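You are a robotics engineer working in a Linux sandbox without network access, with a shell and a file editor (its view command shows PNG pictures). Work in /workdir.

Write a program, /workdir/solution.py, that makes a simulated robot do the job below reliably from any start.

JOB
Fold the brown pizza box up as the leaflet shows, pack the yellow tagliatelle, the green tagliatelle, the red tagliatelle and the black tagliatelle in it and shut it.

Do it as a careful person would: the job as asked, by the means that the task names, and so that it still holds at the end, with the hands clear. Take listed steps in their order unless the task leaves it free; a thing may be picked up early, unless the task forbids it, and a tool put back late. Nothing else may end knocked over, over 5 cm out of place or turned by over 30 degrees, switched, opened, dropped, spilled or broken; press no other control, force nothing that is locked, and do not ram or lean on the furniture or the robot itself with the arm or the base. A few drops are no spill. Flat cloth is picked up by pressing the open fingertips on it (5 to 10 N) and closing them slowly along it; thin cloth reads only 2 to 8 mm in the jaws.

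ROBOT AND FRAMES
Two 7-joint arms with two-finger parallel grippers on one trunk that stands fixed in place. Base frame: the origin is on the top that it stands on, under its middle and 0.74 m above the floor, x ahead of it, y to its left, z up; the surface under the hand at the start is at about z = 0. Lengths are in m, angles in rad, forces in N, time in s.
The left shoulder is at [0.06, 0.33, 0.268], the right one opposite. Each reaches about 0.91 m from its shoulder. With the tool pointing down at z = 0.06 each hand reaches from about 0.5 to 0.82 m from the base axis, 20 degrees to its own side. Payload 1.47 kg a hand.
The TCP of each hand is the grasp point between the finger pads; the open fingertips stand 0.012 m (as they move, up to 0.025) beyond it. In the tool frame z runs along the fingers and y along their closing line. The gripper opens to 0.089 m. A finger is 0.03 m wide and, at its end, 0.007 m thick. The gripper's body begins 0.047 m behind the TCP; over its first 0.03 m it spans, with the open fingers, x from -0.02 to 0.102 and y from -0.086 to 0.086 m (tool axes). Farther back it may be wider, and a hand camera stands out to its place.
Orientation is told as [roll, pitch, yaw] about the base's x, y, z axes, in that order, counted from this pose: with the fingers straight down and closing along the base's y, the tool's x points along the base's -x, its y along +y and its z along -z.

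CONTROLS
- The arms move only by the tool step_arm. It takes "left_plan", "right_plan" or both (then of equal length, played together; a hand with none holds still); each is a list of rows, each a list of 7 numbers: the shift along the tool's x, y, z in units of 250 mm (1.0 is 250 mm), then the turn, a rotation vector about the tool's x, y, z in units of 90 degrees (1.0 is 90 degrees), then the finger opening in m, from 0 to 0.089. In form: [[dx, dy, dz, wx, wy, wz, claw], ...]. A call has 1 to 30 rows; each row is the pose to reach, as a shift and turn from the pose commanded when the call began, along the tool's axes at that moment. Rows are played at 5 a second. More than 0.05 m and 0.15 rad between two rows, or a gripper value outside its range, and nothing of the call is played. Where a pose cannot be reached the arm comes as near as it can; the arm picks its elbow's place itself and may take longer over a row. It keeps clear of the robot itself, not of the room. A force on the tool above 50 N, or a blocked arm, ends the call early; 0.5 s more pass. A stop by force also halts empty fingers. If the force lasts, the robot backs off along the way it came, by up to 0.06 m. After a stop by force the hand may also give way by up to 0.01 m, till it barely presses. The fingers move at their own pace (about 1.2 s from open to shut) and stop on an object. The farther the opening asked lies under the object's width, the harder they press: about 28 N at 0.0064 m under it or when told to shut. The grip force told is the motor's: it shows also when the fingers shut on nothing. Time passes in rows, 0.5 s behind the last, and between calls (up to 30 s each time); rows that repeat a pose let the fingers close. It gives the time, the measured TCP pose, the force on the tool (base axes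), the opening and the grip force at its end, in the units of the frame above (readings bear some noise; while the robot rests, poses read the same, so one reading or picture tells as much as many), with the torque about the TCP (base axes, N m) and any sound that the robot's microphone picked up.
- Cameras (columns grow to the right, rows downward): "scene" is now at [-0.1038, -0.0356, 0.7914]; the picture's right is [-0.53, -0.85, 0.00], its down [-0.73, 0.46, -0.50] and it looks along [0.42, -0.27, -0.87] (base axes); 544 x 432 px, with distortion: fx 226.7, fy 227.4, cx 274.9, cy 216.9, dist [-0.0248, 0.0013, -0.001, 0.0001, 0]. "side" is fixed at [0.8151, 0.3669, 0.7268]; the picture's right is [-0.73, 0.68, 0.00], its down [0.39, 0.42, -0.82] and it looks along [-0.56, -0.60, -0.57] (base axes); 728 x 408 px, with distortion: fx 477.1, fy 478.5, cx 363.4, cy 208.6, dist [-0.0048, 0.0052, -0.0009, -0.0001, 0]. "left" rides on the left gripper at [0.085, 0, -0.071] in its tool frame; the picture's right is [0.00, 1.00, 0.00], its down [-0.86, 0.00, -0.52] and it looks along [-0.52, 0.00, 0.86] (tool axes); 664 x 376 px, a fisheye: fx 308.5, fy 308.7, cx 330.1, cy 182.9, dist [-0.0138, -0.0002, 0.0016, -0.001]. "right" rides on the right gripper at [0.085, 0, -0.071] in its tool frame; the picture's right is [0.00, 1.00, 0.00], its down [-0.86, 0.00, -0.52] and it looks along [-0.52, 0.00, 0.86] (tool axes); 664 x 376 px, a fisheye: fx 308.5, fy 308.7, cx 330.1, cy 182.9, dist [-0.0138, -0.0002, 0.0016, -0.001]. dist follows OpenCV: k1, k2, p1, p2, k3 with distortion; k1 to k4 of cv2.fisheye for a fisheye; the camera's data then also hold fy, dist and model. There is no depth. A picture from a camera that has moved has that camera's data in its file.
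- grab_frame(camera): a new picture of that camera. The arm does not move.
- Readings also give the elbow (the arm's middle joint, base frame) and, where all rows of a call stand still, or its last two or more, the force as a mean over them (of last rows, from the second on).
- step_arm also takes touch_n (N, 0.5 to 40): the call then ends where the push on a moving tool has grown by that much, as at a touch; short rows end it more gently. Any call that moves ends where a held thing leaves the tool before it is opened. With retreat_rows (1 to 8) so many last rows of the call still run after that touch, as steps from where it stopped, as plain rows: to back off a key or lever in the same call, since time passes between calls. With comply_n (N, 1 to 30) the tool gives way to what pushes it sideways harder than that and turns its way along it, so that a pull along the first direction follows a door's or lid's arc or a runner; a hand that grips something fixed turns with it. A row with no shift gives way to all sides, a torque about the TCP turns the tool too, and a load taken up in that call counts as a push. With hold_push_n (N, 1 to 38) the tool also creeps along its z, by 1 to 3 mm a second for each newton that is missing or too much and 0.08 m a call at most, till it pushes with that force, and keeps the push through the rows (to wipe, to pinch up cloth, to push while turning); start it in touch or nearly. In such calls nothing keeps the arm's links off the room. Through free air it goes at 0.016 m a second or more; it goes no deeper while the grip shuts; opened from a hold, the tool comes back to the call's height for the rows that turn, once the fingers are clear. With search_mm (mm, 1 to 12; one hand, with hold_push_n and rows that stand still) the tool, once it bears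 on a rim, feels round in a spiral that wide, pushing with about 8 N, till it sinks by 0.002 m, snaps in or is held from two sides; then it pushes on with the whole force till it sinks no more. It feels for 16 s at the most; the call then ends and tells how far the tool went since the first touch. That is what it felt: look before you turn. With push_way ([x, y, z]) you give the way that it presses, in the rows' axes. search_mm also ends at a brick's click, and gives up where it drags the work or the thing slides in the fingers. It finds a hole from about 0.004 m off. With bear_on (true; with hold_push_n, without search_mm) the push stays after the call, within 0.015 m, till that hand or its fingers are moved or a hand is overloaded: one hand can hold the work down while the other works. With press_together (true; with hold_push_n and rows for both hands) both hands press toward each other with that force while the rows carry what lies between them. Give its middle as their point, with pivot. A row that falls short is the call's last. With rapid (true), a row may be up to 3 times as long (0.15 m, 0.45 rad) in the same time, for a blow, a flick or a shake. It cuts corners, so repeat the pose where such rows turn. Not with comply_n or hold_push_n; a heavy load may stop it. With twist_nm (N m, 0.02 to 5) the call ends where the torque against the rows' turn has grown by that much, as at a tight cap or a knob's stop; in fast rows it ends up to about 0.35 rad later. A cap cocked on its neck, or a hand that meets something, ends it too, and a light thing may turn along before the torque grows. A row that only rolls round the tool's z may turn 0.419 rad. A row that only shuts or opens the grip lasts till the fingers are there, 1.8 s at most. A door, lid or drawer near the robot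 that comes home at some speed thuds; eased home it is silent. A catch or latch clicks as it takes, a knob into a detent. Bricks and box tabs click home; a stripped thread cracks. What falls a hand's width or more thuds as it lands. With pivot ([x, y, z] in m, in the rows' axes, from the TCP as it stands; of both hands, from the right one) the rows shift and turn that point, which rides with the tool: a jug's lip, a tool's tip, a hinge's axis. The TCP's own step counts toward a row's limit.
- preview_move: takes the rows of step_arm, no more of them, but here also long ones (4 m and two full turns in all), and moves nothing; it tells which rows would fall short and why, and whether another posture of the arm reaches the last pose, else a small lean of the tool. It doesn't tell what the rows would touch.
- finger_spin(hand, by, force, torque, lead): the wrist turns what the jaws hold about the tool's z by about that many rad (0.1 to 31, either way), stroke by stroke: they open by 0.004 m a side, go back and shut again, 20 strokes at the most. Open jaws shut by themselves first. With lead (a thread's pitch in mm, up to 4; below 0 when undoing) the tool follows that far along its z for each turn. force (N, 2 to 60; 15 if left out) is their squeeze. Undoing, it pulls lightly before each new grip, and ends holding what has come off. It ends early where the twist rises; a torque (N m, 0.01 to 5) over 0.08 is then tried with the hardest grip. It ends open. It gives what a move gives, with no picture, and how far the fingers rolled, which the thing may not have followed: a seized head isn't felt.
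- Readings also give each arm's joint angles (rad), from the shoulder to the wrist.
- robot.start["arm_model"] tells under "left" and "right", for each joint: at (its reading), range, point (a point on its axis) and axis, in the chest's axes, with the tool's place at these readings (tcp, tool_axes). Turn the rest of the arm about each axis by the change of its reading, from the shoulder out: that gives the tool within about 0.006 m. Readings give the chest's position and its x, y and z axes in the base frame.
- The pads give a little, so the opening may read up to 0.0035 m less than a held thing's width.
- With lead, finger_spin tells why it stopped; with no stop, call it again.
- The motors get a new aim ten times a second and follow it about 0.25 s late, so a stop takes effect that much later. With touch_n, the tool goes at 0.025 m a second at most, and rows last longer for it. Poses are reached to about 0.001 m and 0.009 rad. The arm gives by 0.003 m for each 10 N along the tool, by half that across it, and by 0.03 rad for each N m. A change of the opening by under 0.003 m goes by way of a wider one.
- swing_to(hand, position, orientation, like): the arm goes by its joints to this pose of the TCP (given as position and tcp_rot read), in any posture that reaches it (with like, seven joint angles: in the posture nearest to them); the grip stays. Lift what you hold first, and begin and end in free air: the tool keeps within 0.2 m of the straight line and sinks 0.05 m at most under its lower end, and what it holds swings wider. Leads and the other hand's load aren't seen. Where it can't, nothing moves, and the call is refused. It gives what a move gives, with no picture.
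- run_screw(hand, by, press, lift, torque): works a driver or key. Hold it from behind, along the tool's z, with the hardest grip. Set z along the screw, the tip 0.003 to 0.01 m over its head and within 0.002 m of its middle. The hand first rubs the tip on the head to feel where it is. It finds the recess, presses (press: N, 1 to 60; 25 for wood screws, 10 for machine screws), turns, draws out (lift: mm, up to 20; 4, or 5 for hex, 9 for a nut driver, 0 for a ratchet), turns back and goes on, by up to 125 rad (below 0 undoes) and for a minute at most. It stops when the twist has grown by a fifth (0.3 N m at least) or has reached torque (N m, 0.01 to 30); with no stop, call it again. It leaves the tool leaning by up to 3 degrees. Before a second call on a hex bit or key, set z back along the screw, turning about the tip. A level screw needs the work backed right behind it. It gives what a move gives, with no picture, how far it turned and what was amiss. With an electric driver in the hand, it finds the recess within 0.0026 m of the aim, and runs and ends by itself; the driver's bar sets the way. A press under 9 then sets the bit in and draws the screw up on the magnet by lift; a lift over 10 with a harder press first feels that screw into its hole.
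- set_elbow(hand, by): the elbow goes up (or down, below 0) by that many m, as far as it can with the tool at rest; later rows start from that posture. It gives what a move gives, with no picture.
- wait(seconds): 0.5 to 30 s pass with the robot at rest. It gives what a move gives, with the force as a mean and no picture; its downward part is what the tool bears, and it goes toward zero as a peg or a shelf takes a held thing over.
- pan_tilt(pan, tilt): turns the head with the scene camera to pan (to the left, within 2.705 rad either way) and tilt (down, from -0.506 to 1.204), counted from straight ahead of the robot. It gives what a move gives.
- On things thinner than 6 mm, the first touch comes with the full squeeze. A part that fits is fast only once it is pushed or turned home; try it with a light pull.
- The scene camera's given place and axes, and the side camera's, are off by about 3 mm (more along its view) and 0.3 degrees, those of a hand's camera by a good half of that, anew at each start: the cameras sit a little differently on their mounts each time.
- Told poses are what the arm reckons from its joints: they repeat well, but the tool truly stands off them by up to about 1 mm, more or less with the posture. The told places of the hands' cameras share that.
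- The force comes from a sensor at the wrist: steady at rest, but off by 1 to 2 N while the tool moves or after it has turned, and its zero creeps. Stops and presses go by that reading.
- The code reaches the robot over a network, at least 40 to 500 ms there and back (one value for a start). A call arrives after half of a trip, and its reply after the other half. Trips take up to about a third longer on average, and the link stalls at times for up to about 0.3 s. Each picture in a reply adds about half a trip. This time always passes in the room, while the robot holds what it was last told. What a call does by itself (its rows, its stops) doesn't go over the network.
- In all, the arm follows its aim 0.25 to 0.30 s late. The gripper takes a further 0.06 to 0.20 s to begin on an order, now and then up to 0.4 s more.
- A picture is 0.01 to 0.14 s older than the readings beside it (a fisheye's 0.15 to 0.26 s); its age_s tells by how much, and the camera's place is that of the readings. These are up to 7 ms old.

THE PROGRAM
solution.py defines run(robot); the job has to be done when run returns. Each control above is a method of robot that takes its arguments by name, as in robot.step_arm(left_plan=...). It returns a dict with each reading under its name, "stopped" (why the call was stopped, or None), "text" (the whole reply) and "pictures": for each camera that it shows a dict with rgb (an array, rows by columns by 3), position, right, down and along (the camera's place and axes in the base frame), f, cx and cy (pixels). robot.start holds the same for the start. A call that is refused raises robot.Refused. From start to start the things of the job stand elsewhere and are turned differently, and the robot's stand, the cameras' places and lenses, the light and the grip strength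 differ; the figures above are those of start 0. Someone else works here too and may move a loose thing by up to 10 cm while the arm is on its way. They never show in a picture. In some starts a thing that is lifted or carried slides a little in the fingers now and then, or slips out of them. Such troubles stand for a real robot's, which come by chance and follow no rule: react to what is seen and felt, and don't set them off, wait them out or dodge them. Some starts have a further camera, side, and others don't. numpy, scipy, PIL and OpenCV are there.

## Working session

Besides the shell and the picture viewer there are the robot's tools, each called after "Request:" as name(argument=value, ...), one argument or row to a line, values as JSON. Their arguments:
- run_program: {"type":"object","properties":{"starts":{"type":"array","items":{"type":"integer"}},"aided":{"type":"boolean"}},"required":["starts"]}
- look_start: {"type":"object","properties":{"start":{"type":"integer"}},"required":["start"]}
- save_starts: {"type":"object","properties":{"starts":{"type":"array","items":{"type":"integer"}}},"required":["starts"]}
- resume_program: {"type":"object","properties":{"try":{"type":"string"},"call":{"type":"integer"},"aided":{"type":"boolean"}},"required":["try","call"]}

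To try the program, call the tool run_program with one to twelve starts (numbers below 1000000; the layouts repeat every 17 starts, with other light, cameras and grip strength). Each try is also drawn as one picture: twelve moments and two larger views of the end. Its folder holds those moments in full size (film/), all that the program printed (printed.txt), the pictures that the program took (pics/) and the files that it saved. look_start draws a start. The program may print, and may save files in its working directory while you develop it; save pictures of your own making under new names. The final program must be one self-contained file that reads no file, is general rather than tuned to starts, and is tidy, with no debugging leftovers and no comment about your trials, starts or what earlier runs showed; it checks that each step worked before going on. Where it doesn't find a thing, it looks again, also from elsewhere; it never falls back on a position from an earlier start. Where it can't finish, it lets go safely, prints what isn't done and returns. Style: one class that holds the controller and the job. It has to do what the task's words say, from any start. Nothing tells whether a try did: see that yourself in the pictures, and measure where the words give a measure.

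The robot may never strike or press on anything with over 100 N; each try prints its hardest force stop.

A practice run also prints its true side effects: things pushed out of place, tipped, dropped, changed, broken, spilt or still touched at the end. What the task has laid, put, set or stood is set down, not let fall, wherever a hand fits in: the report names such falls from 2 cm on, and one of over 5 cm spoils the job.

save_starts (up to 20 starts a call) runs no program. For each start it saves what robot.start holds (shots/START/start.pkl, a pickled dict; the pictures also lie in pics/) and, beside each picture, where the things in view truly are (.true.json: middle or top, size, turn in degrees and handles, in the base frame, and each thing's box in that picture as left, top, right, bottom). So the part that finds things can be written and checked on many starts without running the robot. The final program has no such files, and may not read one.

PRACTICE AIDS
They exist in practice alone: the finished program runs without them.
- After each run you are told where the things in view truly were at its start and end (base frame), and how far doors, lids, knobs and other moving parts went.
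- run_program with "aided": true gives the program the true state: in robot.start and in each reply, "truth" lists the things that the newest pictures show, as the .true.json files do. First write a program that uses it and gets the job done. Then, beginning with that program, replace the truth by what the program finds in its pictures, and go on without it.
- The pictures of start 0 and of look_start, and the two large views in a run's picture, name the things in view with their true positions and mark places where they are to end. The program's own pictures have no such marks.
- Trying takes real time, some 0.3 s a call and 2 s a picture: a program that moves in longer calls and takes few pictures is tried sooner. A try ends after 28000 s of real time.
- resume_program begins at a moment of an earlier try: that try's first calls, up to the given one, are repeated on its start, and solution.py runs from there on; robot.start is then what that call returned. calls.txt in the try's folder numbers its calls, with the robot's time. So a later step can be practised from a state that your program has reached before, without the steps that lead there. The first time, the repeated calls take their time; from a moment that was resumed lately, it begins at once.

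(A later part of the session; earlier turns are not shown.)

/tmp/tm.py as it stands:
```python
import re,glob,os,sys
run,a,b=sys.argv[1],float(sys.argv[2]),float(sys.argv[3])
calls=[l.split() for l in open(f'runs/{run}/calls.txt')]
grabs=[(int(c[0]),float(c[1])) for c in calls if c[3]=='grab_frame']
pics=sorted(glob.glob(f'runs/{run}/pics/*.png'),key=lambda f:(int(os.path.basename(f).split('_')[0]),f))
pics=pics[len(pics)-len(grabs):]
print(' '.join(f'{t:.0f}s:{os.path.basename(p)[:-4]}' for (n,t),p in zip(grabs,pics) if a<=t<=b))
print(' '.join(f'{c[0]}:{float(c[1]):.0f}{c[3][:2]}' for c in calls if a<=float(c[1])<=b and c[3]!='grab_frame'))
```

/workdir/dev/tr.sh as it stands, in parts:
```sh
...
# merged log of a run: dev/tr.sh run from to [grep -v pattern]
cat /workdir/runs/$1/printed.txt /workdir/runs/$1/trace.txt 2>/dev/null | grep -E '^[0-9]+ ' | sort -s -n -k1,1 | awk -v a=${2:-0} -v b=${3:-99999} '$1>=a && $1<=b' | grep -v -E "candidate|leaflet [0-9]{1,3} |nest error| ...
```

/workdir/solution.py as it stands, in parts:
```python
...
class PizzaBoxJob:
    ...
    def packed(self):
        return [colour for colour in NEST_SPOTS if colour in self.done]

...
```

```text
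truly, parts that move: brown pizza box right back ear turns from 90 (shut) to 0 (open) degrees: 0 at the start, -24.4 to 156.2 on the way, 89.5 at the end; brown pizza box right lid wing turns from 90 (shut) to 0 (open) degrees: 0 at the start, 0 to 152.2 on the way, 89.7 at the end; brown pizza box right side turns from 90 (shut) to 0 (open) degrees: 0 at the start, 0 to 146.6 on the way, 89.5 at the end; brown pizza box back wall turns from 90 (shut) to 0 (open) degrees: -0 at the start, -0.1 to 90.5 on the way, 87.7 at the end; brown pizza box right front ear turns from 90 (shut) to 0 (open) degrees: -0 at the start, -24.1 to 158.7 on the way, 89.6 at the end; brown pizza box lid turns from 90 (shut) to 0 (open) degrees: 0 at the start, -14.1 to 93.5 on the way, 93.5 at the end; brown pizza box front wall turns from 90 (shut) to 0 (open) degrees: -0 at the start, -0.1 to 90.6 on the way, 89.5 at the end; brown pizza box inner wall turns from 90 (shut) to 0 (open) degrees: -0 at the start, -0 to 126.7 on the way, 92.1 at the end
55 s: right side done.
119 s: left side done.
142 s: right back ear done.
169 s: left front ear done.
200 s: right front ear done.
256 s: left back ear done.
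337 s: inner wall done.
377 s: lid flap done.
412 s: right lid wing done.
468 s: left lid wing done.
510 s: back wall done.
534 s: yellow done.
Looking again, as it slipped out of the fingers.
571 s: green done.
592 s: red done.
613 s: black done.
671 s: lid done.
The box is folded, packed and shut.

start 243: the program ran to its end; ended at 1180 s after 613 calls; force stops 0; side effects: none; picture: runs/077_start243/film.png
truly, at the start (base frame, m): brown pizza box middle [0.167, -0.132, 0.002], turned -3.0 degrees; yellow tagliatelle middle [0.384, -0.415, 0.014], turned 77.0 degrees; brown pizza box inside top [0.167, -0.13, 0.003], turned -3.0 degrees; green tagliatelle middle [0.505, -0.682, 0.014], turned 15.0 degrees; red tagliatelle middle [0.173, -0.475, 0.026], turned -178.0 degrees; black tagliatelle middle [0.192, -0.561, 0.026], turned -138.0 degrees; leaflet middle [0.431, -0.055, 0.133], turned -92.0 degrees; brown pizza box right back ear middle [0.291, -0.016, 0.002], turned to 0.0 degrees (shut 90.0, open 0.0); brown pizza box right side middle [0.285, -0.138, 0.002], turned to 0.0 degrees (shut 90.0, open 0.0); brown pizza box right lid wing middle [0.288, 0.107, 0.002], turned to 0.0 degrees (shut 90.0, open 0.0); pasta board middle [0.134, -0.529, 0.006], turned -78.0 degrees; brown pizza box back wall middle [0.174, -0.009, 0.002], turned to -0.0 degrees (shut 90.0, open 0.0); brown pizza box right front ear middle [0.279, -0.261, 0.002], turned to -0.0 degrees (shut 90.0, open 0.0); brown pizza box lid middle [0.18, 0.109, 0.002], turned to 0.0 degrees (shut 90.0, open 0.0)
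truly, at the end (base frame, m): brown pizza box middle [0.211, -0.063, 0.002], turned -4.0 degrees; yellow tagliatelle middle [0.253, -0.025, 0.017], turned 166.0 degrees; brown pizza box inside top [0.211, -0.061, 0.003], turned -4.0 degrees; green tagliatelle middle [0.176, -0.022, 0.017], turned 14.0 degrees; red tagliatelle middle [0.246, -0.103, 0.017], turned -28.0 degrees; black tagliatelle middle [0.167, -0.097, 0.017], turned -18.0 degrees; brown pizza box back wall middle [0.217, 0.035, 0.028], turned to 87.7 degrees (shut 90.0, open 0.0); brown pizza box left back ear middle [0.155, 0.035, 0.028], turned to 89.6 degrees (shut 90.0, open 0.0); brown pizza box lid middle [0.211, -0.055, 0.052], turned to 93.7 degrees (shut 90.0, open 0.0); brown pizza box right lid wing middle [0.298, -0.065, 0.031], turned to 89.6 degrees (shut 90.0, open 0.0); leaflet middle [0.437, -0.055, 0.133], turned -91.0 degrees; brown pizza box right side middle [0.302, -0.069, 0.028], turned to 89.9 degrees (shut 90.0, open 0.0); brown pizza box left lid wing middle [0.124, -0.052, 0.031], turned to 91.0 degrees (shut 90.0, open 0.0); brown pizza box left side middle [0.119, -0.056, 0.028], turned to 89.5 degrees (shut 90.0, open 0.0); brown pizza box wall top middle [0.204, -0.156, 0.055], turned to 82.9 degrees (shut 90.0, open 0.0); brown pizza box lid flap middle [0.204, -0.148, 0.028], turned to 86.1 degrees (shut 90.0, open 0.0)
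truly, parts that move: brown pizza box right back ear turns from 90 (shut) to 0 (open) degrees: 0 at the start, -26 to 156.2 on the way, 89.5 at the end; brown pizza box right side turns from 90 (shut) to 0 (open) degrees: 0 at the start, 0 to 147.1 on the way, 89.9 at the end; brown pizza box right lid wing turns from 90 (shut) to 0 (open) degrees: 0 at the start, 0 to 151.7 on the way, 89.6 at the end; brown pizza box back wall turns from 90 (shut) to 0 (open) degrees: -0 at the start, -0.2 to 90.5 on the way, 87.7 at the end; brown pizza box right front ear turns from 90 (shut) to 0 (open) degrees: -0 at the start, -25.6 to 156.5 on the way, 89.6 at the end; brown pizza box lid turns from 90 (shut) to 0 (open) degrees: 0 at the start, -2.6 to 93.7 on the way, 93.7 at the end; brown pizza box inner wall turns from 90 (shut) to 0 (open) degrees: -0 at the start, -0 to 128.7 on the way, 96.3 at the end; brown pizza box lid flap turns from 90 (shut) to 0 (open) degrees: 0 at the start, 0 to 112.8 on the way, 86.1 at the end
90 s: right side done.
183 s: left side done.
223 s: right front ear done.
291 s: left front ear done.
364 s: right back ear done.
533 s: left back ear done.
652 s: inner wall done.
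728 s: lid flap done.
779 s: right lid wing done.
864 s: left lid wing done.
950 s: back wall done.
986 s: yellow done.
1018 s: green done.
1048 s: red done.
1079 s: black done.
1177 s: lid done.
The box is folded, packed and shut.

start 244: the program ran to its end; ended at 827 s after 524 calls; force stops 0; side effects: none; picture: runs/077_start244/film.png
truly, at the start (base frame, m): brown pizza box middle [0.188, 0.134, 0.002], turned 9.0 degrees; yellow tagliatelle middle [0.432, -0.129, 0.014], turned 86.0 degrees; brown pizza box inside top [0.188, 0.135, 0.003], turned 9.0 degrees; green tagliatelle middle [0.567, -0.309, 0.014], turned 40.0 degrees; red tagliatelle middle [0.222, -0.136, 0.026], turned 169.0 degrees; black tagliatelle middle [0.221, -0.224, 0.026], turned -151.0 degrees; leaflet middle [0.489, 0.166, 0.133], turned -82.0 degrees; brown pizza box right front ear middle [0.324, 0.032, 0.002], turned to -0.0 degrees (shut 90.0, open 0.0); crumb tray middle [0.37, -0.32, 0.01], turned -3.0 degrees; brown pizza box right side middle [0.304, 0.153, 0.002], turned to 0.0 degrees (shut 90.0, open 0.0); brown pizza box front wall middle [0.208, 0.012, 0.002], turned to -0.0 degrees (shut 90.0, open 0.0); brown pizza box wall top middle [0.213, -0.018, 0.002], turned to -0.0 degrees (shut 90.0, open 0.0); brown pizza box inner wall middle [0.218, -0.047, 0.002], turned to -0.0 degrees (shut 90.0, open 0.0); pasta board middle [0.171, -0.179, 0.006], turned -91.0 degrees; brown pizza box right back ear middle [0.284, 0.274, 0.002], turned to 0.0 degrees (shut 90.0, open 0.0); brown pizza box left front ear middle [0.091, -0.007, 0.002], turned to -0.0 degrees (shut 90.0, open 0.0)
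truly, at the end (base frame, m): brown pizza box middle [0.254, 0.376, 0.002], turned -179.0 degrees; yellow tagliatelle middle [0.217, 0.339, 0.017], turned 59.0 degrees; brown pizza box inside top [0.254, 0.375, 0.003], turned -179.0 degrees; red tagliatelle middle [0.217, 0.414, 0.017], turned -7.0 degrees; black tagliatelle middle [0.296, 0.417, 0.017], turned 92.0 degrees; brown pizza box wall top middle [0.253, 0.47, 0.055], turned to 81.4 degrees (shut 90.0, open 0.0); brown pizza box left front ear middle [0.315, 0.471, 0.028], turned to 89.6 degrees (shut 90.0, open 0.0); brown pizza box front wall middle [0.253, 0.473, 0.028], turned to 89.5 degrees (shut 90.0, open 0.0); brown pizza box inner wall middle [0.253, 0.466, 0.029], turned to 97.8 degrees (shut 90.0, open 0.0); brown pizza box lid flap middle [0.253, 0.462, 0.027], turned to 86.0 degrees (shut 90.0, open 0.0); brown pizza box left back ear middle [0.318, 0.284, 0.028], turned to 89.5 degrees (shut 90.0, open 0.0); brown pizza box back wall middle [0.256, 0.279, 0.028], turned to 87.7 degrees (shut 90.0, open 0.0); leaflet middle [0.493, 0.166, 0.133], turned -82.0 degrees; brown pizza box right front ear middle [0.191, 0.469, 0.028], turned to 89.6 degrees (shut 90.0, open 0.0); brown pizza box lid middle [0.254, 0.369, 0.052], turned to 93.9 degrees (shut 90.0, open 0.0); brown pizza box right back ear middle [0.194, 0.282, 0.028], turned to 89.5 degrees (shut 90.0, open 0.0)
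truly, parts that move: brown pizza box right front ear turns from 90 (shut) to 0 (open) degrees: -0 at the start, -42.6 to 161.5 on the way, 89.6 at the end; brown pizza box right side turns from 90 (shut) to 0 (open) degrees: 0 at the start, 0 to 150.4 on the way, 90.8 at the end; brown pizza box front wall turns from 90 (shut) to 0 (open) degrees: -0 at the start, -0.2 to 90.6 on the way, 89.5 at the end; brown pizza box wall top turns from 90 (shut) to 0 (open) degrees: -0 at the start, -0.6 to 82.8 on the way, 81.4 at the end; brown pizza box inner wall turns from 90 (shut) to 0 (open) degrees: -0 at the start, -0 to 131.7 on the way, 97.8 at the end; brown pizza box right back ear turns from 90 (shut) to 0 (open) degrees: 0 at the start, -42.6 to 160.9 on the way, 89.5 at the end; brown pizza box left front ear turns from 90 (shut) to 0 (open) degrees: -0 at the start, -42.1 to 152.2 on the way, 89.6 at the end; brown pizza box back wall turns from 90 (shut) to 0 (open) degrees: -0 at the start, -0.2 to 90.5 on the way, 87.7 at the end
60 s: right side done.
117 s: left side done.
145 s: right back ear done.
186 s: right front ear done.
232 s: left front ear done.
291 s: left back ear done.
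397 s: inner wall done.
436 s: lid flap done.
553 s: right lid wing done.
596 s: left lid wing done.
636 s: back wall done.
667 s: yellow done.
701 s: green done.
732 s: red done.
762 s: black done.
826 s: lid done.
The box is folded, packed and shut.

start 246: the program ran to its end; ended at 818 s after 591 calls; force stops 0; side effects: none; picture: runs/077_start246/film.png
truly, at the start (base frame, m): brown pizza box middle [0.137, -0.142, 0.002], turned -2.0 degrees; yellow tagliatelle middle [0.383, -0.482, 0.014], turned 65.0 degrees; brown pizza box inside top [0.137, -0.14, 0.003], turned -2.0 degrees; green tagliatelle middle [0.509, -0.612, 0.014], turned 36.0 degrees; red tagliatelle middle [0.211, -0.48, 0.026], turned 164.0 degrees; black tagliatelle middle [0.202, -0.567, 0.026], turned -156.0 degrees; leaflet middle [0.41, -0.141, 0.133], turned -83.0 degrees; brown pizza box right back ear middle [0.26, -0.024, 0.002], turned to 0.0 degrees (shut 90.0, open 0.0); brown pizza box right lid wing middle [0.255, 0.098, 0.002], turned to 0.0 degrees (shut 90.0, open 0.0); brown pizza box right side middle [0.255, -0.147, 0.002], turned to 0.0 degrees (shut 90.0, open 0.0); pasta board middle [0.156, -0.518, 0.006], turned -96.0 degrees; brown pizza box back wall middle [0.142, -0.019, 0.002], turned to -0.0 degrees (shut 90.0, open 0.0); brown pizza box right front ear middle [0.25, -0.269, 0.002], turned to -0.0 degrees (shut 90.0, open 0.0); brown pizza box lid middle [0.147, 0.099, 0.002], turned to 0.0 degrees (shut 90.0, open 0.0)
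truly, at the end (base frame, m): brown pizza box middle [0.266, 0.205, 0.002], turned -59.0 degrees; yellow tagliatelle middle [0.318, 0.193, 0.017], turned -165.0 degrees; green tagliatelle middle [0.279, 0.26, 0.017], turned -166.0 degrees; brown pizza box wall top middle [0.186, 0.158, 0.055], turned to 87.1 degrees (shut 90.0, open 0.0); brown pizza box front wall middle [0.183, 0.156, 0.028], turned to 89.5 degrees (shut 90.0, open 0.0); brown pizza box inner wall middle [0.189, 0.16, 0.029], turned to 92.1 degrees (shut 90.0, open 0.0); brown pizza box lid flap middle [0.193, 0.162, 0.028], turned to 86.5 degrees (shut 90.0, open 0.0); brown pizza box right front ear middle [0.218, 0.104, 0.028], turned to 89.6 degrees (shut 90.0, open 0.0); brown pizza box back wall middle [0.35, 0.255, 0.028], turned to 88.0 degrees (shut 90.0, open 0.0); brown pizza box left front ear middle [0.154, 0.212, 0.028], turned to 89.6 degrees (shut 90.0, open 0.0); brown pizza box lid middle [0.272, 0.209, 0.052], turned to 93.4 degrees (shut 90.0, open 0.0); brown pizza box right back ear middle [0.379, 0.199, 0.028], turned to 89.5 degrees (shut 90.0, open 0.0); brown pizza box right lid wing middle [0.314, 0.132, 0.031], turned to 90.2 degrees (shut 90.0, open 0.0); brown pizza box right side middle [0.313, 0.126, 0.028], turned to 89.5 degrees (shut 90.0, open 0.0); brown pizza box left lid wing middle [0.225, 0.282, 0.031], turned to 90.4 degrees (shut 90.0, open 0.0); brown pizza box left side middle [0.22, 0.284, 0.028], turned to 89.5 degrees (shut 90.0, open 0.0)
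truly, parts that move: brown pizza box right back ear turns from 90 (shut) to 0 (open) degrees: 0 at the start, -25.1 to 162.8 on the way, 89.5 at the end; brown pizza box right lid wing turns from 90 (shut) to 0 (open) degrees: 0 at the start, 0 to 153.4 on the way, 90.2 at the end; brown pizza box right side turns from 90 (shut) to 0 (open) degrees: 0 at the start, 0 to 146.8 on the way, 89.5 at the end; brown pizza box back wall turns from 90 (shut) to 0 (open) degrees: -0 at the start, -0.3 to 90.5 on the way, 88 at the end; brown pizza box right front ear turns from 90 (shut) to 0 (open) degrees: -0 at the start, -24.8 to 164 on the way, 89.6 at the end; brown pizza box lid turns from 90 (shut) to 0 (open) degrees: 0 at the start, -2.6 to 93.4 on the way, 93.4 at the end; brown pizza box lid flap turns from 90 (shut) to 0 (open) degrees: 0 at the start, 0 to 113.5 on the way, 86.5 at the end; brown pizza box front wall turns from 90 (shut) to 0 (open) degrees: -0 at the start, -0.1 to 90.5 on the way, 89.5 at the end
88 s: right side done.
189 s: left side done.
212 s: left back ear done.
234 s: right front ear done.
278 s: right back ear done.
331 s: left front ear done.
425 s: inner wall done.
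468 s: lid flap done.
526 s: left lid wing done.
568 s: right lid wing done.
609 s: back wall done.
641 s: yellow done.
668 s: green done.
Looking again, as a finger came down on something.
704 s: red done.
733 s: black done.
818 s: lid done.
The box is folded, packed and shut.

start 250: the program ran to its end; ended at 976 s after 601 calls; force stops 0; side effects: none; picture: runs/077_start250/film.png
truly, at the start (base frame, m): brown pizza box middle [0.185, -0.145, 0.002], turned 9.0 degrees; yellow tagliatelle middle [0.46, -0.458, 0.014], turned 86.0 degrees; brown pizza box inside top [0.185, -0.143, 0.003], turned 9.0 degrees; green tagliatelle middle [0.501, -0.556, 0.014], turned -6.0 degrees; red tagliatelle middle [0.191, -0.439, 0.026], turned 177.0 degrees; black tagliatelle middle [0.202, -0.526, 0.026], turned -143.0 degrees; leaflet middle [0.452, -0.123, 0.133], turned -82.0 degrees; brown pizza box right back ear middle [0.283, -0.005, 0.002], turned to 0.0 degrees (shut 90.0, open 0.0); brown pizza box right side middle [0.302, -0.126, 0.002], turned to 0.0 degrees (shut 90.0, open 0.0); brown pizza box right lid wing middle [0.253, 0.114, 0.002], turned to 0.0 degrees (shut 90.0, open 0.0); brown pizza box back wall middle [0.166, -0.023, 0.002], turned to -0.0 degrees (shut 90.0, open 0.0); brown pizza box right front ear middle [0.321, -0.247, 0.002], turned to -0.0 degrees (shut 90.0, open 0.0); brown pizza box lid middle [0.147, 0.093, 0.002], turned to 0.0 degrees (shut 90.0, open 0.0); pasta board middle [0.147, -0.489, 0.006], turned -83.0 degrees; brown pizza box front wall middle [0.205, -0.267, 0.002], turned to -0.0 degrees (shut 90.0, open 0.0); brown pizza box wall top middle [0.21, -0.296, 0.002], turned to -0.0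 degrees (shut 90.0, open 0.0)
truly, at the end (base frame, m): brown pizza box middle [0.252, 0.157, 0.002], turned -54.0 degrees; yellow tagliatelle middle [0.305, 0.146, 0.017], turned -64.0 degrees; brown pizza box inside top [0.253, 0.158, 0.003], turned -54.0 degrees; green tagliatelle middle [0.26, 0.212, 0.017], turned 54.0 degrees; red tagliatelle middle [0.244, 0.103, 0.017], turned -64.0 degrees; brown pizza box back wall middle [0.331, 0.215, 0.028], turned to 87.7 degrees (shut 90.0, open 0.0); brown pizza box right back ear middle [0.364, 0.162, 0.028], turned to 89.5 degrees (shut 90.0, open 0.0); brown pizza box lid middle [0.258, 0.161, 0.053], turned to 93.5 degrees (shut 90.0, open 0.0); brown pizza box left lid wing middle [0.204, 0.23, 0.032], turned to 90.7 degrees (shut 90.0, open 0.0); brown pizza box left side middle [0.198, 0.231, 0.028], turned to 89.5 degrees (shut 90.0, open 0.0); brown pizza box right lid wing middle [0.306, 0.09, 0.032], turned to 90.6 degrees (shut 90.0, open 0.0); brown pizza box right side middle [0.306, 0.083, 0.028], turned to 89.9 degrees (shut 90.0, open 0.0); brown pizza box wall top middle [0.177, 0.102, 0.055], turned to 78.2 degrees (shut 90.0, open 0.0); brown pizza box lid flap middle [0.183, 0.107, 0.028], turned to 86.3 degrees (shut 90.0, open 0.0); leaflet middle [0.452, -0.123, 0.133], turned -82.0 degrees; brown pizza box inner wall middle [0.18, 0.104, 0.03], turned to 100.8 degrees (shut 90.0, open 0.0)
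truly, parts that move: brown pizza box right back ear turns from 90 (shut) to 0 (open) degrees: 0 at the start, -27.8 to 157.2 on the way, 89.5 at the end; brown pizza box right side turns from 90 (shut) to 0 (open) degrees: 0 at the start, 0 to 148.1 on the way, 89.9 at the end; brown pizza box right lid wing turns from 90 (shut) to 0 (open) degrees: 0 at the start, 0 to 153.6 on the way, 90.6 at the end; brown pizza box back wall turns from 90 (shut) to 0 (open) degrees: -0 at the start, -0.4 to 90.5 on the way, 87.7 at the end; brown pizza box right front ear turns from 90 (shut) to 0 (open) degrees: -0 at the start, -27.8 to 157.2 on the way, 89.6 at the end; brown pizza box lid turns from 90 (shut) to 0 (open) degrees: 0 at the start, -5.3 to 93.5 on the way, 93.5 at the end; brown pizza box front wall turns from 90 (shut) to 0 (open) degrees: -0 at the start, -0.1 to 90.6 on the way, 89.6 at the end; brown pizza box wall top turns from 90 (shut) to 0 (open) degrees: -0 at the start, -0 to 80.4 on the way, 78.2 at the end
85 s: right side done.
174 s: left side done.
200 s: right front ear done.
227 s: left back ear done.
280 s: right back ear done.
346 s: left front ear done.
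482 s: inner wall done.
528 s: lid flap done.
603 s: right lid wing done.
680 s: left lid wing done.
769 s: back wall done.
802 s: yellow done.
838 s: green done.
867 s: red done.
899 s: black done.
974 s: lid done.
The box is folded, packed and shut.

start 251: the program ran to its end; ended at 890 s after 557 calls; force stops 0; side effects: none; picture: runs/077_start251/film.png
truly, at the start (base frame, m): brown pizza box middle [0.196, -0.169, 0.002], turned -6.0 degrees; yellow tagliatelle middle [0.465, -0.525, 0.014], turned 112.0 degrees; brown pizza box inside top [0.196, -0.167, 0.003], turned -6.0 degrees; green tagliatelle middle [0.524, -0.661, 0.014], turned -14.0 degrees; red tagliatelle middle [0.187, -0.447, 0.026], turned -177.0 degrees; black tagliatelle middle [0.207, -0.533, 0.026], turned -137.0 degrees; leaflet middle [0.465, -0.191, 0.133], turned -86.0 degrees; brown pizza box right back ear middle [0.326, -0.06, 0.002], turned to 0.0 degrees (shut 90.0, open 0.0); brown pizza box right lid wing middle [0.329, 0.063, 0.002], turned to 0.0 degrees (shut 90.0, open 0.0); brown pizza box right side middle [0.313, -0.181, 0.002], turned to 0.0 degrees (shut 90.0, open 0.0); brown pizza box back wall middle [0.209, -0.046, 0.002], turned to -0.0 degrees (shut 90.0, open 0.0); brown pizza box lid middle [0.222, 0.071, 0.002], turned to 0.0 degrees (shut 90.0, open 0.0); pasta board middle [0.148, -0.501, 0.006], turned -77.0 degrees; brown pizza box lid flap middle [0.234, 0.184, 0.002], turned to 0.0 degrees (shut 90.0, open 0.0)
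truly, at the end (base frame, m): brown pizza box middle [0.274, 0.137, 0.002], turned -49.0 degrees; yellow tagliatelle middle [0.327, 0.133, 0.017], turned -129.0 degrees; green tagliatelle middle [0.276, 0.195, 0.017], turned 136.0 degrees; red tagliatelle middle [0.273, 0.089, 0.017], turned -87.0 degrees; brown pizza box wall top middle [0.203, 0.076, 0.055], turned to 78.7 degrees (shut 90.0, open 0.0); brown pizza box inner wall middle [0.206, 0.078, 0.03], turned to 100.4 degrees (shut 90.0, open 0.0); brown pizza box front wall middle [0.201, 0.074, 0.028], turned to 89.6 degrees (shut 90.0, open 0.0); brown pizza box lid flap middle [0.209, 0.081, 0.028], turned to 86.2 degrees (shut 90.0, open 0.0); brown pizza box right front ear middle [0.244, 0.029, 0.028], turned to 89.6 degrees (shut 90.0, open 0.0); brown pizza box back wall middle [0.347, 0.201, 0.028], turned to 87.7 degrees (shut 90.0, open 0.0); brown pizza box left back ear middle [0.303, 0.245, 0.028], turned to 89.5 degrees (shut 90.0, open 0.0); brown pizza box left front ear middle [0.162, 0.123, 0.028], turned to 89.6 degrees (shut 90.0, open 0.0); brown pizza box right back ear middle [0.385, 0.152, 0.028], turned to 89.5 degrees (shut 90.0, open 0.0); brown pizza box lid middle [0.279, 0.142, 0.052], turned to 93.7 degrees (shut 90.0, open 0.0); brown pizza box right lid wing middle [0.334, 0.074, 0.031], turned to 90.6 degrees (shut 90.0, open 0.0); brown pizza box right side middle [0.334, 0.068, 0.028], turned to 89.7 degrees (shut 90.0, open 0.0)
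truly, parts that move: brown pizza box right back ear turns from 90 (shut) to 0 (open) degrees: 0 at the start, -20.1 to 167 on the way, 89.5 at the end; brown pizza box right lid wing turns from 90 (shut) to 0 (open) degrees: 0 at the start, 0 to 153.5 on the way, 90.6 at the end; brown pizza box right side turns from 90 (shut) to 0 (open) degrees: 0 at the start, 0 to 145 on the way, 89.7 at the end; brown pizza box back wall turns from 90 (shut) to 0 (open) degrees: -0 at the start, -0.1 to 90.5 on the way, 87.7 at the end; brown pizza box lid turns from 90 (shut) to 0 (open) degrees: 0 at the start, -13.2 to 93.7 on the way, 93.7 at the end; brown pizza box lid flap turns from 90 (shut) to 0 (open) degrees: 0 at the start, 0 to 113 on the way, 86.2 at the end; brown pizza box right front ear turns from 90 (shut) to 0 (open) degrees: -0 at the start, -19.8 to 156.3 on the way, 89.6 at the end; brown pizza box inner wall turns from 90 (shut) to 0 (open) degrees: -0 at the start, -0 to 130.5 on the way, 100.4 at the end
87 s: right side done.
168 s: left side done.
194 s: right front ear done.
216 s: left back ear done.
270 s: right back ear done.
304 s: left front ear done.
397 s: inner wall done.
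444 s: lid flap done.
510 s: left lid wing done.
571 s: right lid wing done.
Looking again, as the left arm was stopped.
690 s: back wall done.
726 s: yellow done.
756 s: green done.
784 s: red done.
818 s: black done.
889 s: lid done.
The box is folded, packed and shut.

start 252: the program ran to its end; ended at 898 s after 586 calls; force stops 0; side effects: none; picture: runs/077_start252/film.png
truly, at the start (base frame, m): brown pizza box middle [0.061, 0.166, 0.002], turned -6.0 degrees; yellow tagliatelle middle [0.545, -0.12, 0.014], turned 92.0 degrees; brown pizza box inside top [0.061, 0.168, 0.003], turned -6.0 degrees; green tagliatelle middle [0.536, -0.273, 0.014], turned 26.0 degrees; red tagliatelle middle [0.191, -0.137, 0.026], turned 173.0 degrees; black tagliatelle middle [0.196, -0.225, 0.026], turned -147.0 degrees; leaflet middle [0.48, 0.202, 0.133], turned -88.0 degrees; crumb tray middle [0.37, -0.32, 0.01], turned -3.0 degrees; brown pizza box right side middle [0.179, 0.154, 0.002], turned to 0.0 degrees (shut 90.0, open 0.0); brown pizza box right front ear middle [0.166, 0.032, 0.002], turned to -0.0 degrees (shut 90.0, open 0.0); pasta board middle [0.144, -0.183, 0.006], turned -87.0 degrees; brown pizza box right back ear middle [0.19, 0.276, 0.002], turned to 0.0 degrees (shut 90.0, open 0.0)
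truly, at the end (base frame, m): brown pizza box middle [0.257, 0.408, 0.002], turned 178.0 degrees; yellow tagliatelle middle [0.217, 0.373, 0.017], turned 92.0 degrees; brown pizza box inside top [0.257, 0.406, 0.003], turned 178.0 degrees; green tagliatelle middle [0.298, 0.369, 0.017], turned 85.0 degrees; red tagliatelle middle [0.222, 0.448, 0.017], turned 76.0 degrees; black tagliatelle middle [0.301, 0.445, 0.017], turned 27.0 degrees; brown pizza box wall top middle [0.261, 0.501, 0.055], turned to 86.4 degrees (shut 90.0, open 0.0); brown pizza box left front ear middle [0.323, 0.499, 0.028], turned to 89.6 degrees (shut 90.0, open 0.0); brown pizza box front wall middle [0.261, 0.505, 0.028], turned to 89.5 degrees (shut 90.0, open 0.0); brown pizza box inner wall middle [0.261, 0.498, 0.029], turned to 92.8 degrees (shut 90.0, open 0.0); brown pizza box lid flap middle [0.26, 0.493, 0.027], turned to 85.8 degrees (shut 90.0, open 0.0); brown pizza box back wall middle [0.252, 0.31, 0.028], turned to 87.7 degrees (shut 90.0, open 0.0); brown pizza box right front ear middle [0.199, 0.504, 0.028], turned to 89.6 degrees (shut 90.0, open 0.0); leaflet middle [0.49, 0.203, 0.133], turned -87.0 degrees; brown pizza box lid middle [0.256, 0.401, 0.052], turned to 94.0 degrees (shut 90.0, open 0.0); brown pizza box right back ear middle [0.191, 0.317, 0.028], turned to 89.5 degrees (shut 90.0, open 0.0)
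truly, parts that move: brown pizza box right side turns from 90 (shut) to 0 (open) degrees: 0 at the start, 0 to 149.3 on the way, 90.1 at the end; brown pizza box right front ear turns from 90 (shut) to 0 (open) degrees: -0 at the start, -38.1 to 162.8 on the way, 89.6 at the end; brown pizza box right back ear turns from 90 (shut) to 0 (open) degrees: 0 at the start, -38.1 to 159.8 on the way, 89.5 at the end; brown pizza box right lid wing turns from 90 (shut) to 0 (open) degrees: 0 at the start, 0 to 154.1 on the way, 90.7 at the end; brown pizza box front wall turns from 90 (shut) to 0 (open) degrees: -0 at the start, -0.2 to 90.6 on the way, 89.5 at the end; brown pizza box back wall turns from 90 (shut) to 0 (open) degrees: -0 at the start, -0.2 to 90.5 on the way, 87.7 at the end; brown pizza box left side turns from 90 (shut) to 0 (open) degrees: -0 at the start, -0 to 149.9 on the way, 89.9 at the end; brown pizza box wall top turns from 90 (shut) to 0 (open) degrees: -0 at the start, -0.4 to 87.7 on the way, 86.4 at the end
85 s: right side done.
152 s: left side done.
204 s: right back ear done.
238 s: right front ear done.
285 s: left front ear done.
343 s: left back ear done.
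415 s: inner wall done.
528 s: lid flap done.
563 s: right lid wing done.
651 s: left lid wing done.
698 s: back wall done.
735 s: yellow done.
760 s: green done.
786 s: red done.
813 s: black done.
897 s: lid done.
The box is folded, packed and shut.

start 253: the program ran to its end; ended at 823 s after 502 calls; force stops 0; side effects: none; picture: runs/077_start253/film.png
truly, at the start (base frame, m): brown pizza box middle [0.199, -0.126, 0.002], turned -23.0 degrees; yellow tagliatelle middle [0.466, -0.538, 0.014], turned 92.0 degrees; brown pizza box inside top [0.2, -0.124, 0.003], turned -23.0 degrees; green tagliatelle middle [0.548, -0.529, 0.014], turned 12.0 degrees; red tagliatelle middle [0.251, -0.437, 0.026], turned 173.0 degrees; black tagliatelle middle [0.255, -0.525, 0.026], turned -147.0 degrees; leaflet middle [0.512, -0.179, 0.133], turned -92.0 degrees; brown pizza box right lid wing middle [0.394, 0.057, 0.002], turned to 0.0 degrees (shut 90.0, open 0.0); brown pizza box right back ear middle [0.355, -0.059, 0.002], turned to 0.0 degrees (shut 90.0, open 0.0); brown pizza box right side middle [0.308, -0.172, 0.002], turned to 0.0 degrees (shut 90.0, open 0.0); brown pizza box lid middle [0.293, 0.096, 0.002], turned to 0.0 degrees (shut 90.0, open 0.0); brown pizza box back wall middle [0.247, -0.012, 0.002], turned to -0.0 degrees (shut 90.0, open 0.0); brown pizza box lid flap middle [0.338, 0.201, 0.002], turned to 0.0 degrees (shut 90.0, open 0.0); brown pizza box left lid wing middle [0.195, 0.142, 0.002], turned to 0.0 degrees (shut 90.0, open 0.0); pasta board middle [0.203, -0.483, 0.006], turned -87.0 degrees; brown pizza box right front ear middle [0.26, -0.285, 0.002], turned to -0.0 degrees (shut 90.0, open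 0.0)
truly, at the end (base frame, m): brown pizza box middle [0.297, 0.067, 0.002], turned -47.0 degrees; yellow tagliatelle middle [0.349, 0.066, 0.017], turned -148.0 degrees; brown pizza box inside top [0.299, 0.068, 0.003], turned -47.0 degrees; green tagliatelle middle [0.297, 0.121, 0.017], turned 40.0 degrees; red tagliatelle middle [0.295, 0.014, 0.017], turned -128.0 degrees; black tagliatelle middle [0.243, 0.069, 0.017], turned -87.0 degrees; brown pizza box wall top middle [0.229, 0.003, 0.055], turned to 84.5 degrees (shut 90.0, open 0.0); brown pizza box front wall middle [0.227, 0.001, 0.028], turned to 89.5 degrees (shut 90.0, open 0.0); brown pizza box inner wall middle [0.232, 0.006, 0.029], turned to 94.7 degrees (shut 90.0, open 0.0); brown pizza box lid flap middle [0.235, 0.009, 0.027], turned to 86.0 degrees (shut 90.0, open 0.0); brown pizza box right front ear middle [0.272, -0.042, 0.028], turned to 89.6 degrees (shut 90.0, open 0.0); brown pizza box back wall middle [0.369, 0.134, 0.028], turned to 87.7 degrees (shut 90.0, open 0.0); brown pizza box left back ear middle [0.323, 0.177, 0.028], turned to 89.5 degrees (shut 90.0, open 0.0); brown pizza box left front ear middle [0.187, 0.048, 0.028], turned to 89.6 degrees (shut 90.0, open 0.0); brown pizza box lid middle [0.303, 0.072, 0.052], turned to 93.8 degrees (shut 90.0, open 0.0); brown pizza box right back ear middle [0.408, 0.086, 0.028], turned to 89.5 degrees (shut 90.0, open 0.0)
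truly, parts that move: brown pizza box right lid wing turns from 90 (shut) to 0 (open) degrees: 0 at the start, 0 to 153.3 on the way, 90.6 at the end; brown pizza box right back ear turns from 90 (shut) to 0 (open) degrees: 0 at the start, -51.5 to 159.5 on the way, 89.5 at the end; brown pizza box right side turns from 90 (shut) to 0 (open) degrees: 0 at the start, -0.1 to 152.8 on the way, 90.5 at the end; brown pizza box lid turns from 90 (shut) to 0 (open) degrees: 0 at the start, -1.6 to 93.8 on the way, 93.8 at the end; brown pizza box back wall turns from 90 (shut) to 0 (open) degrees: -0 at the start, -0.2 to 90.5 on the way, 87.7 at the end; brown pizza box lid flap turns from 90 (shut) to 0 (open) degrees: 0 at the start, 0 to 112.1 on the way, 86 at the end; brown pizza box left lid wing turns from 90 (shut) to 0 (open) degrees: 0 at the start, 0 to 154.7 on the way, 91.2 at the end; brown pizza box right front ear turns from 90 (shut) to 0 (open) degrees: -0 at the start, -51.6 to 156 on the way, 89.6 at the end
61 s: left side done.
176 s: right side done.
201 s: right front ear done.
227 s: left back ear done.
284 s: right back ear done.
316 s: left front ear done.
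419 s: inner wall done.
466 s: lid flap done.
533 s: left lid wing done.
576 s: right lid wing done.
626 s: back wall done.
661 s: yellow done.
695 s: green done.
722 s: red done.
752 s: black done.
821 s: lid done.
The box is folded, packed and shut.
```

```bash
cd /workdir; cmp solution.py dev/clean_v14.py && cmp solution.py runs/077_start239/solution.py && echo same; grep -nE "self\.(log|trace|peek)\(|open\(|pickle|truth|start [0-9]|imwrite|pan_tilt" solution.py; grep -c "^class " solution.py; grep -n "^class \|^import\|^from" solution.py; python - <<'E'
import cv2,glob,numpy as np
ims=[]
for d in sorted(glob.glob('runs/077_start*')):
    f=sorted(glob.glob(d+'/film/*.png'))[-1]; im=cv2.resize(cv2.imread(f),(480,380)); cv2.putText(im,d[-3:],(5,25),0,0.9,(0,0,255),2); ims.append(im)
ims+= [np.zeros_like(ims[0])]*2
cv2.imwrite('pics/ends.png',np.vstack([np.hstack(ims[i:i+4]) for i in (0,4,8)]))
ims=[]
for d in sorted(glob.glob('runs/077_start*')):
    t=int([l for l in open(d+'/printed.txt') if 'black done' in l][0].split()[0])
    import subprocess
    s=subprocess.run(['python','/tmp/tm.py',d[5:],str(t-4),str(t+1)],capture_output=True,text=True).stdout.split('\n')[0].split()
    n=[x.split(':')[1] for x in s if 'scene' in x][-1]
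    im=cv2.resize(cv2.imread(f'{d}/pics/{n}.png'),(480,380)); cv2.putText(im,d[-3:],(5,25),0,0.9,(0,0,255),2); ims.append(im)
ims+= [np.zeros_like(ims[0])]*2
cv2.imwrite('pics/packed.png',np.vstack([np.hstack(ims[i:i+4]) for i in (0,4,8)]))
E
```

```text
same
2
7:import itertools
8:import re
9:from collections import Counter, namedtuple
11:import cv2
12:import numpy as np
13:from scipy import linalg, ndimage, sparse
14:from scipy.spatial.transform import Rotation
92:class Hitch(Exception):
610:class PizzaBoxJob:
```

View /workdir/pics/ends.png

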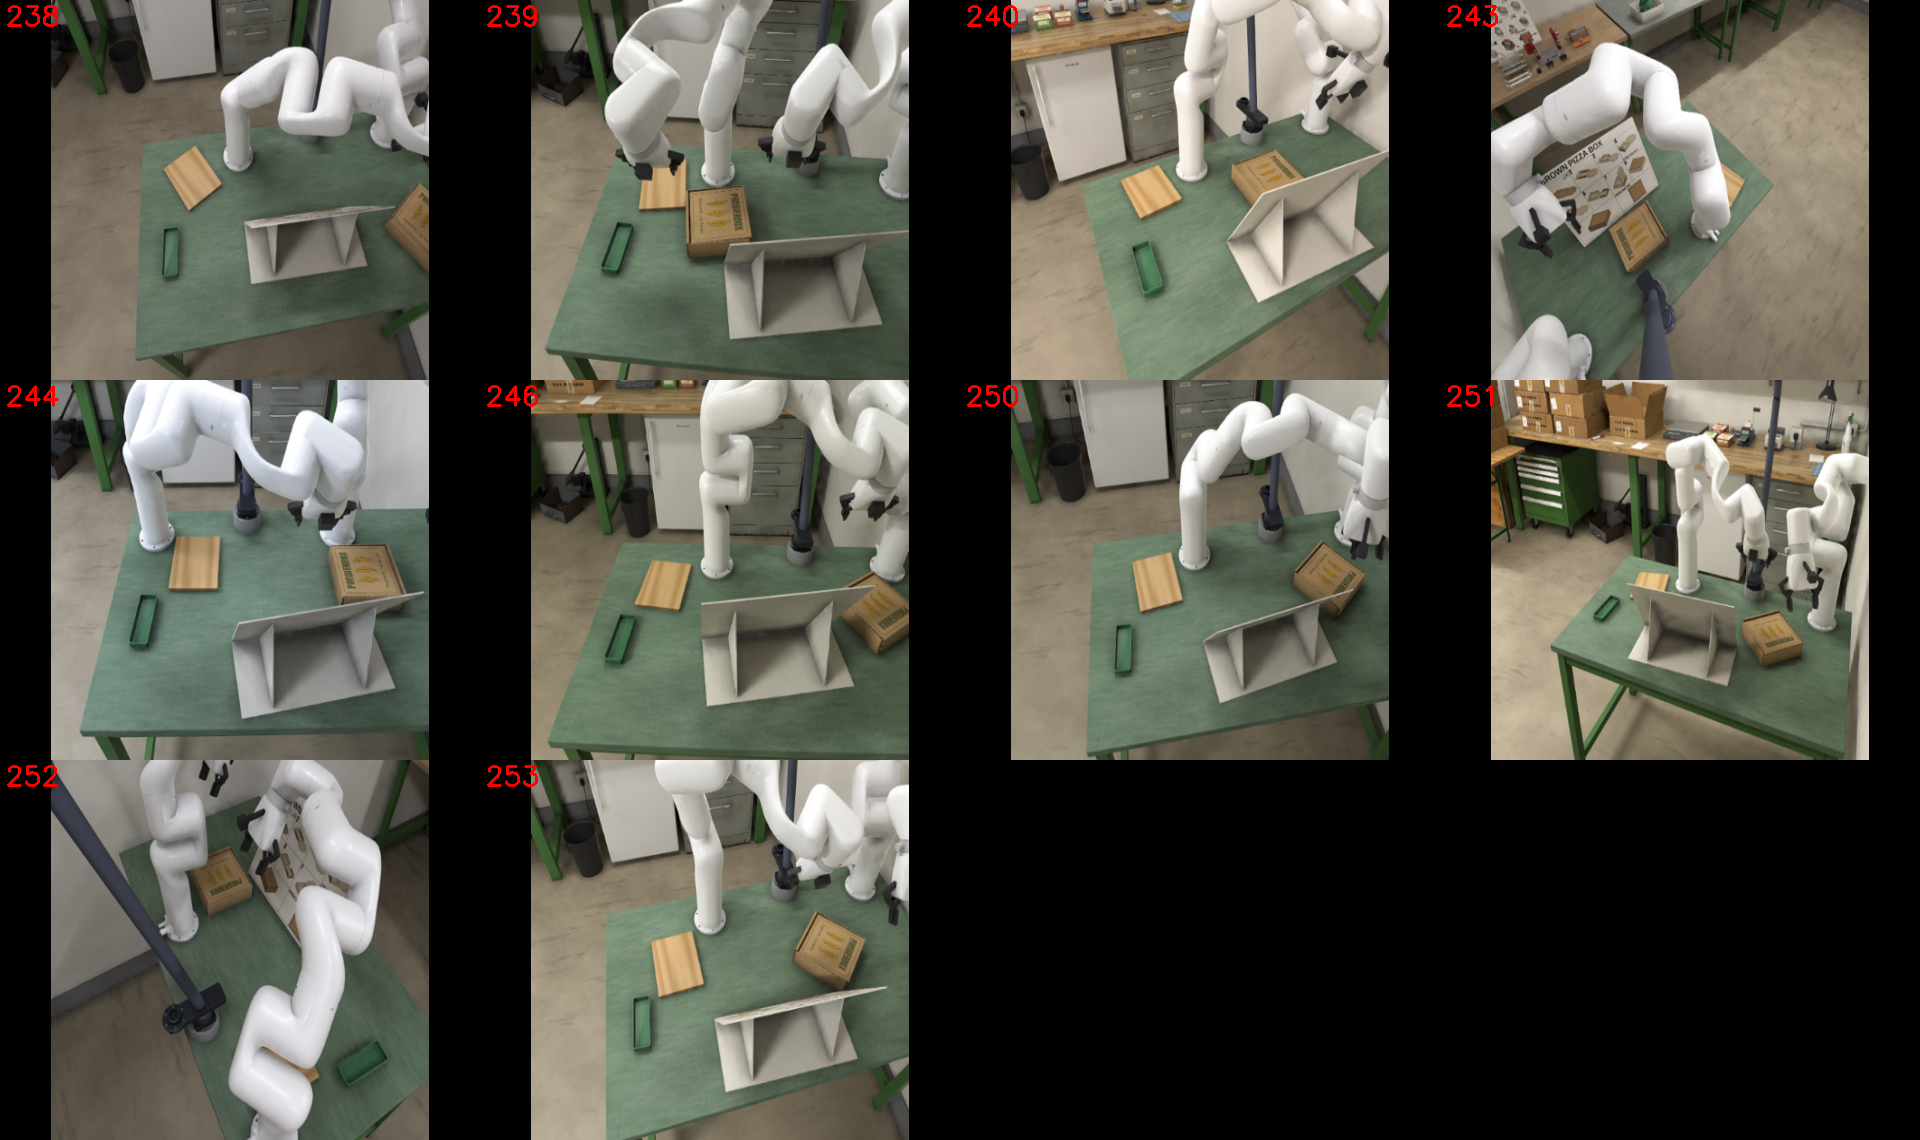

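View /workdir/pics/packed.png

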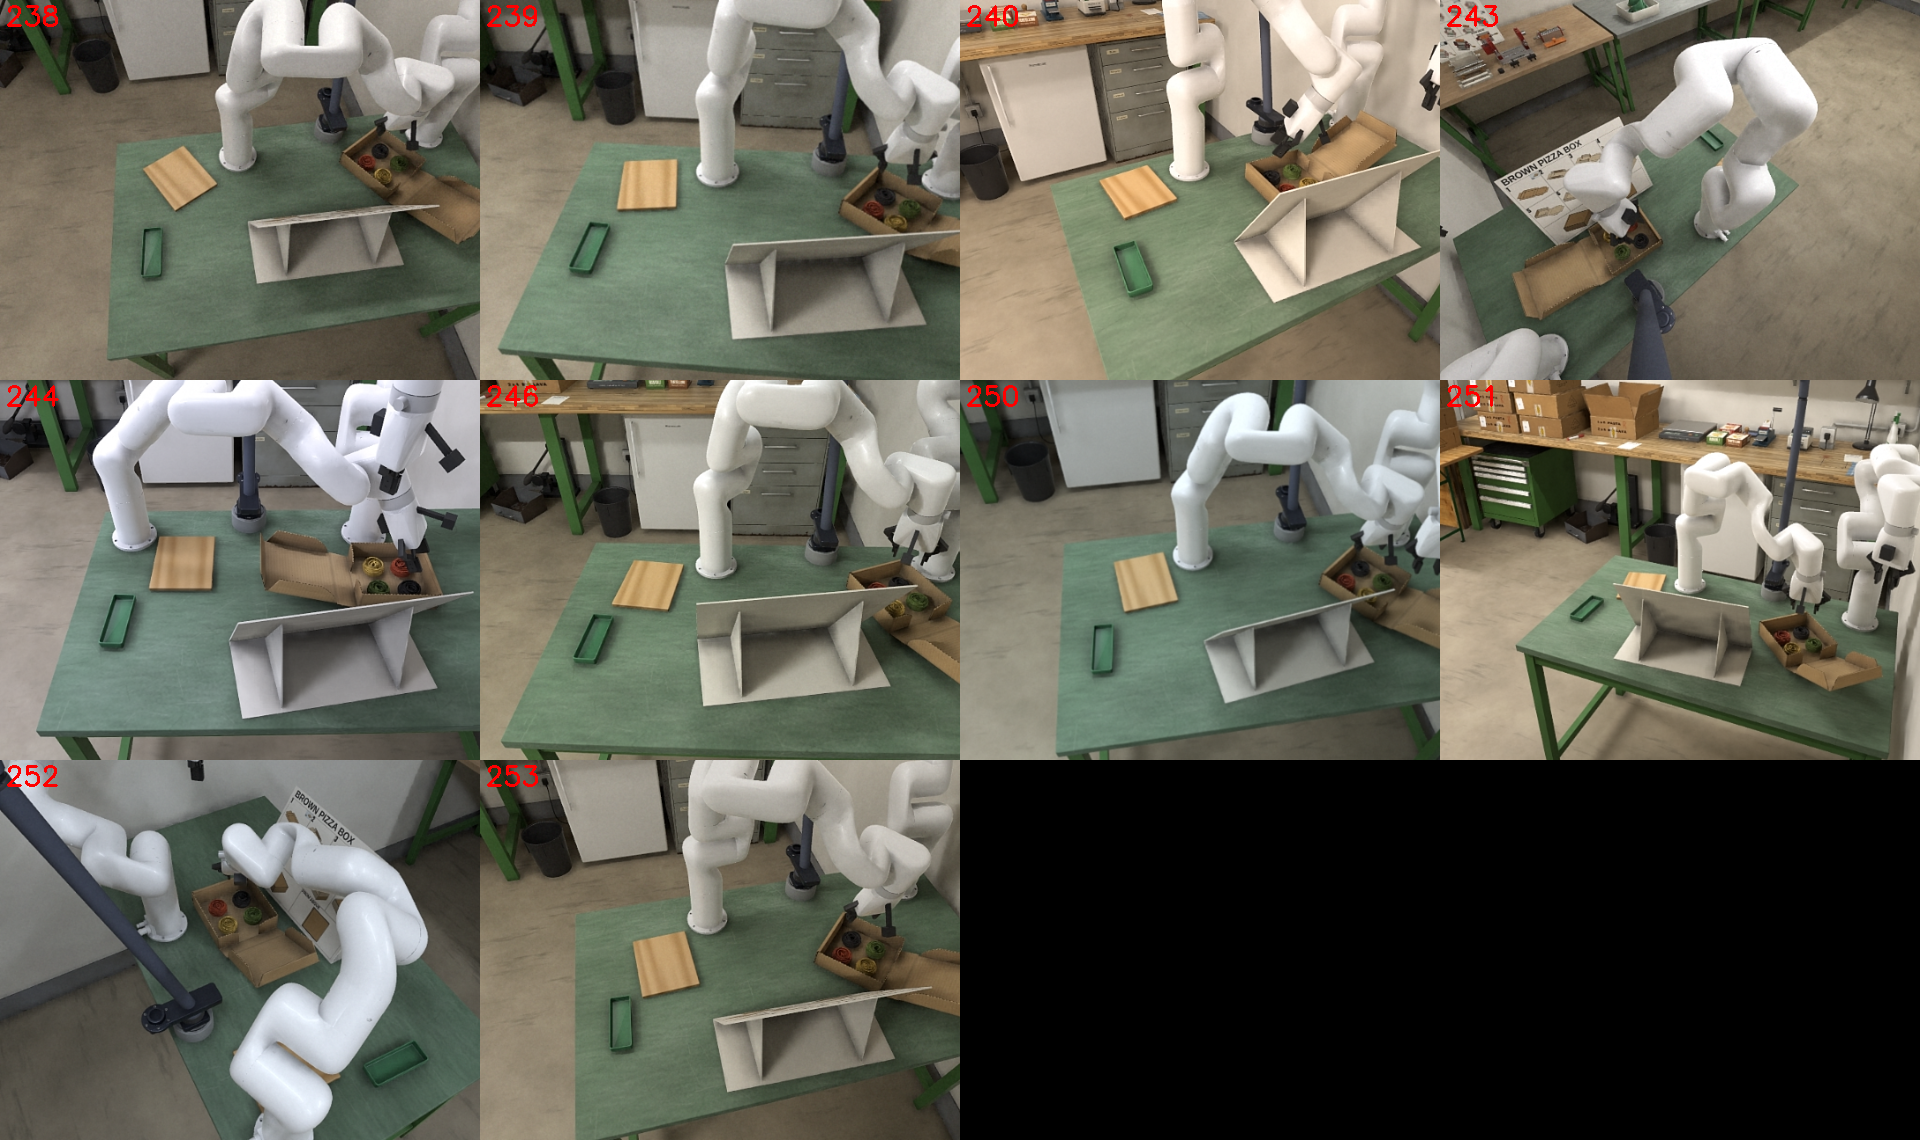

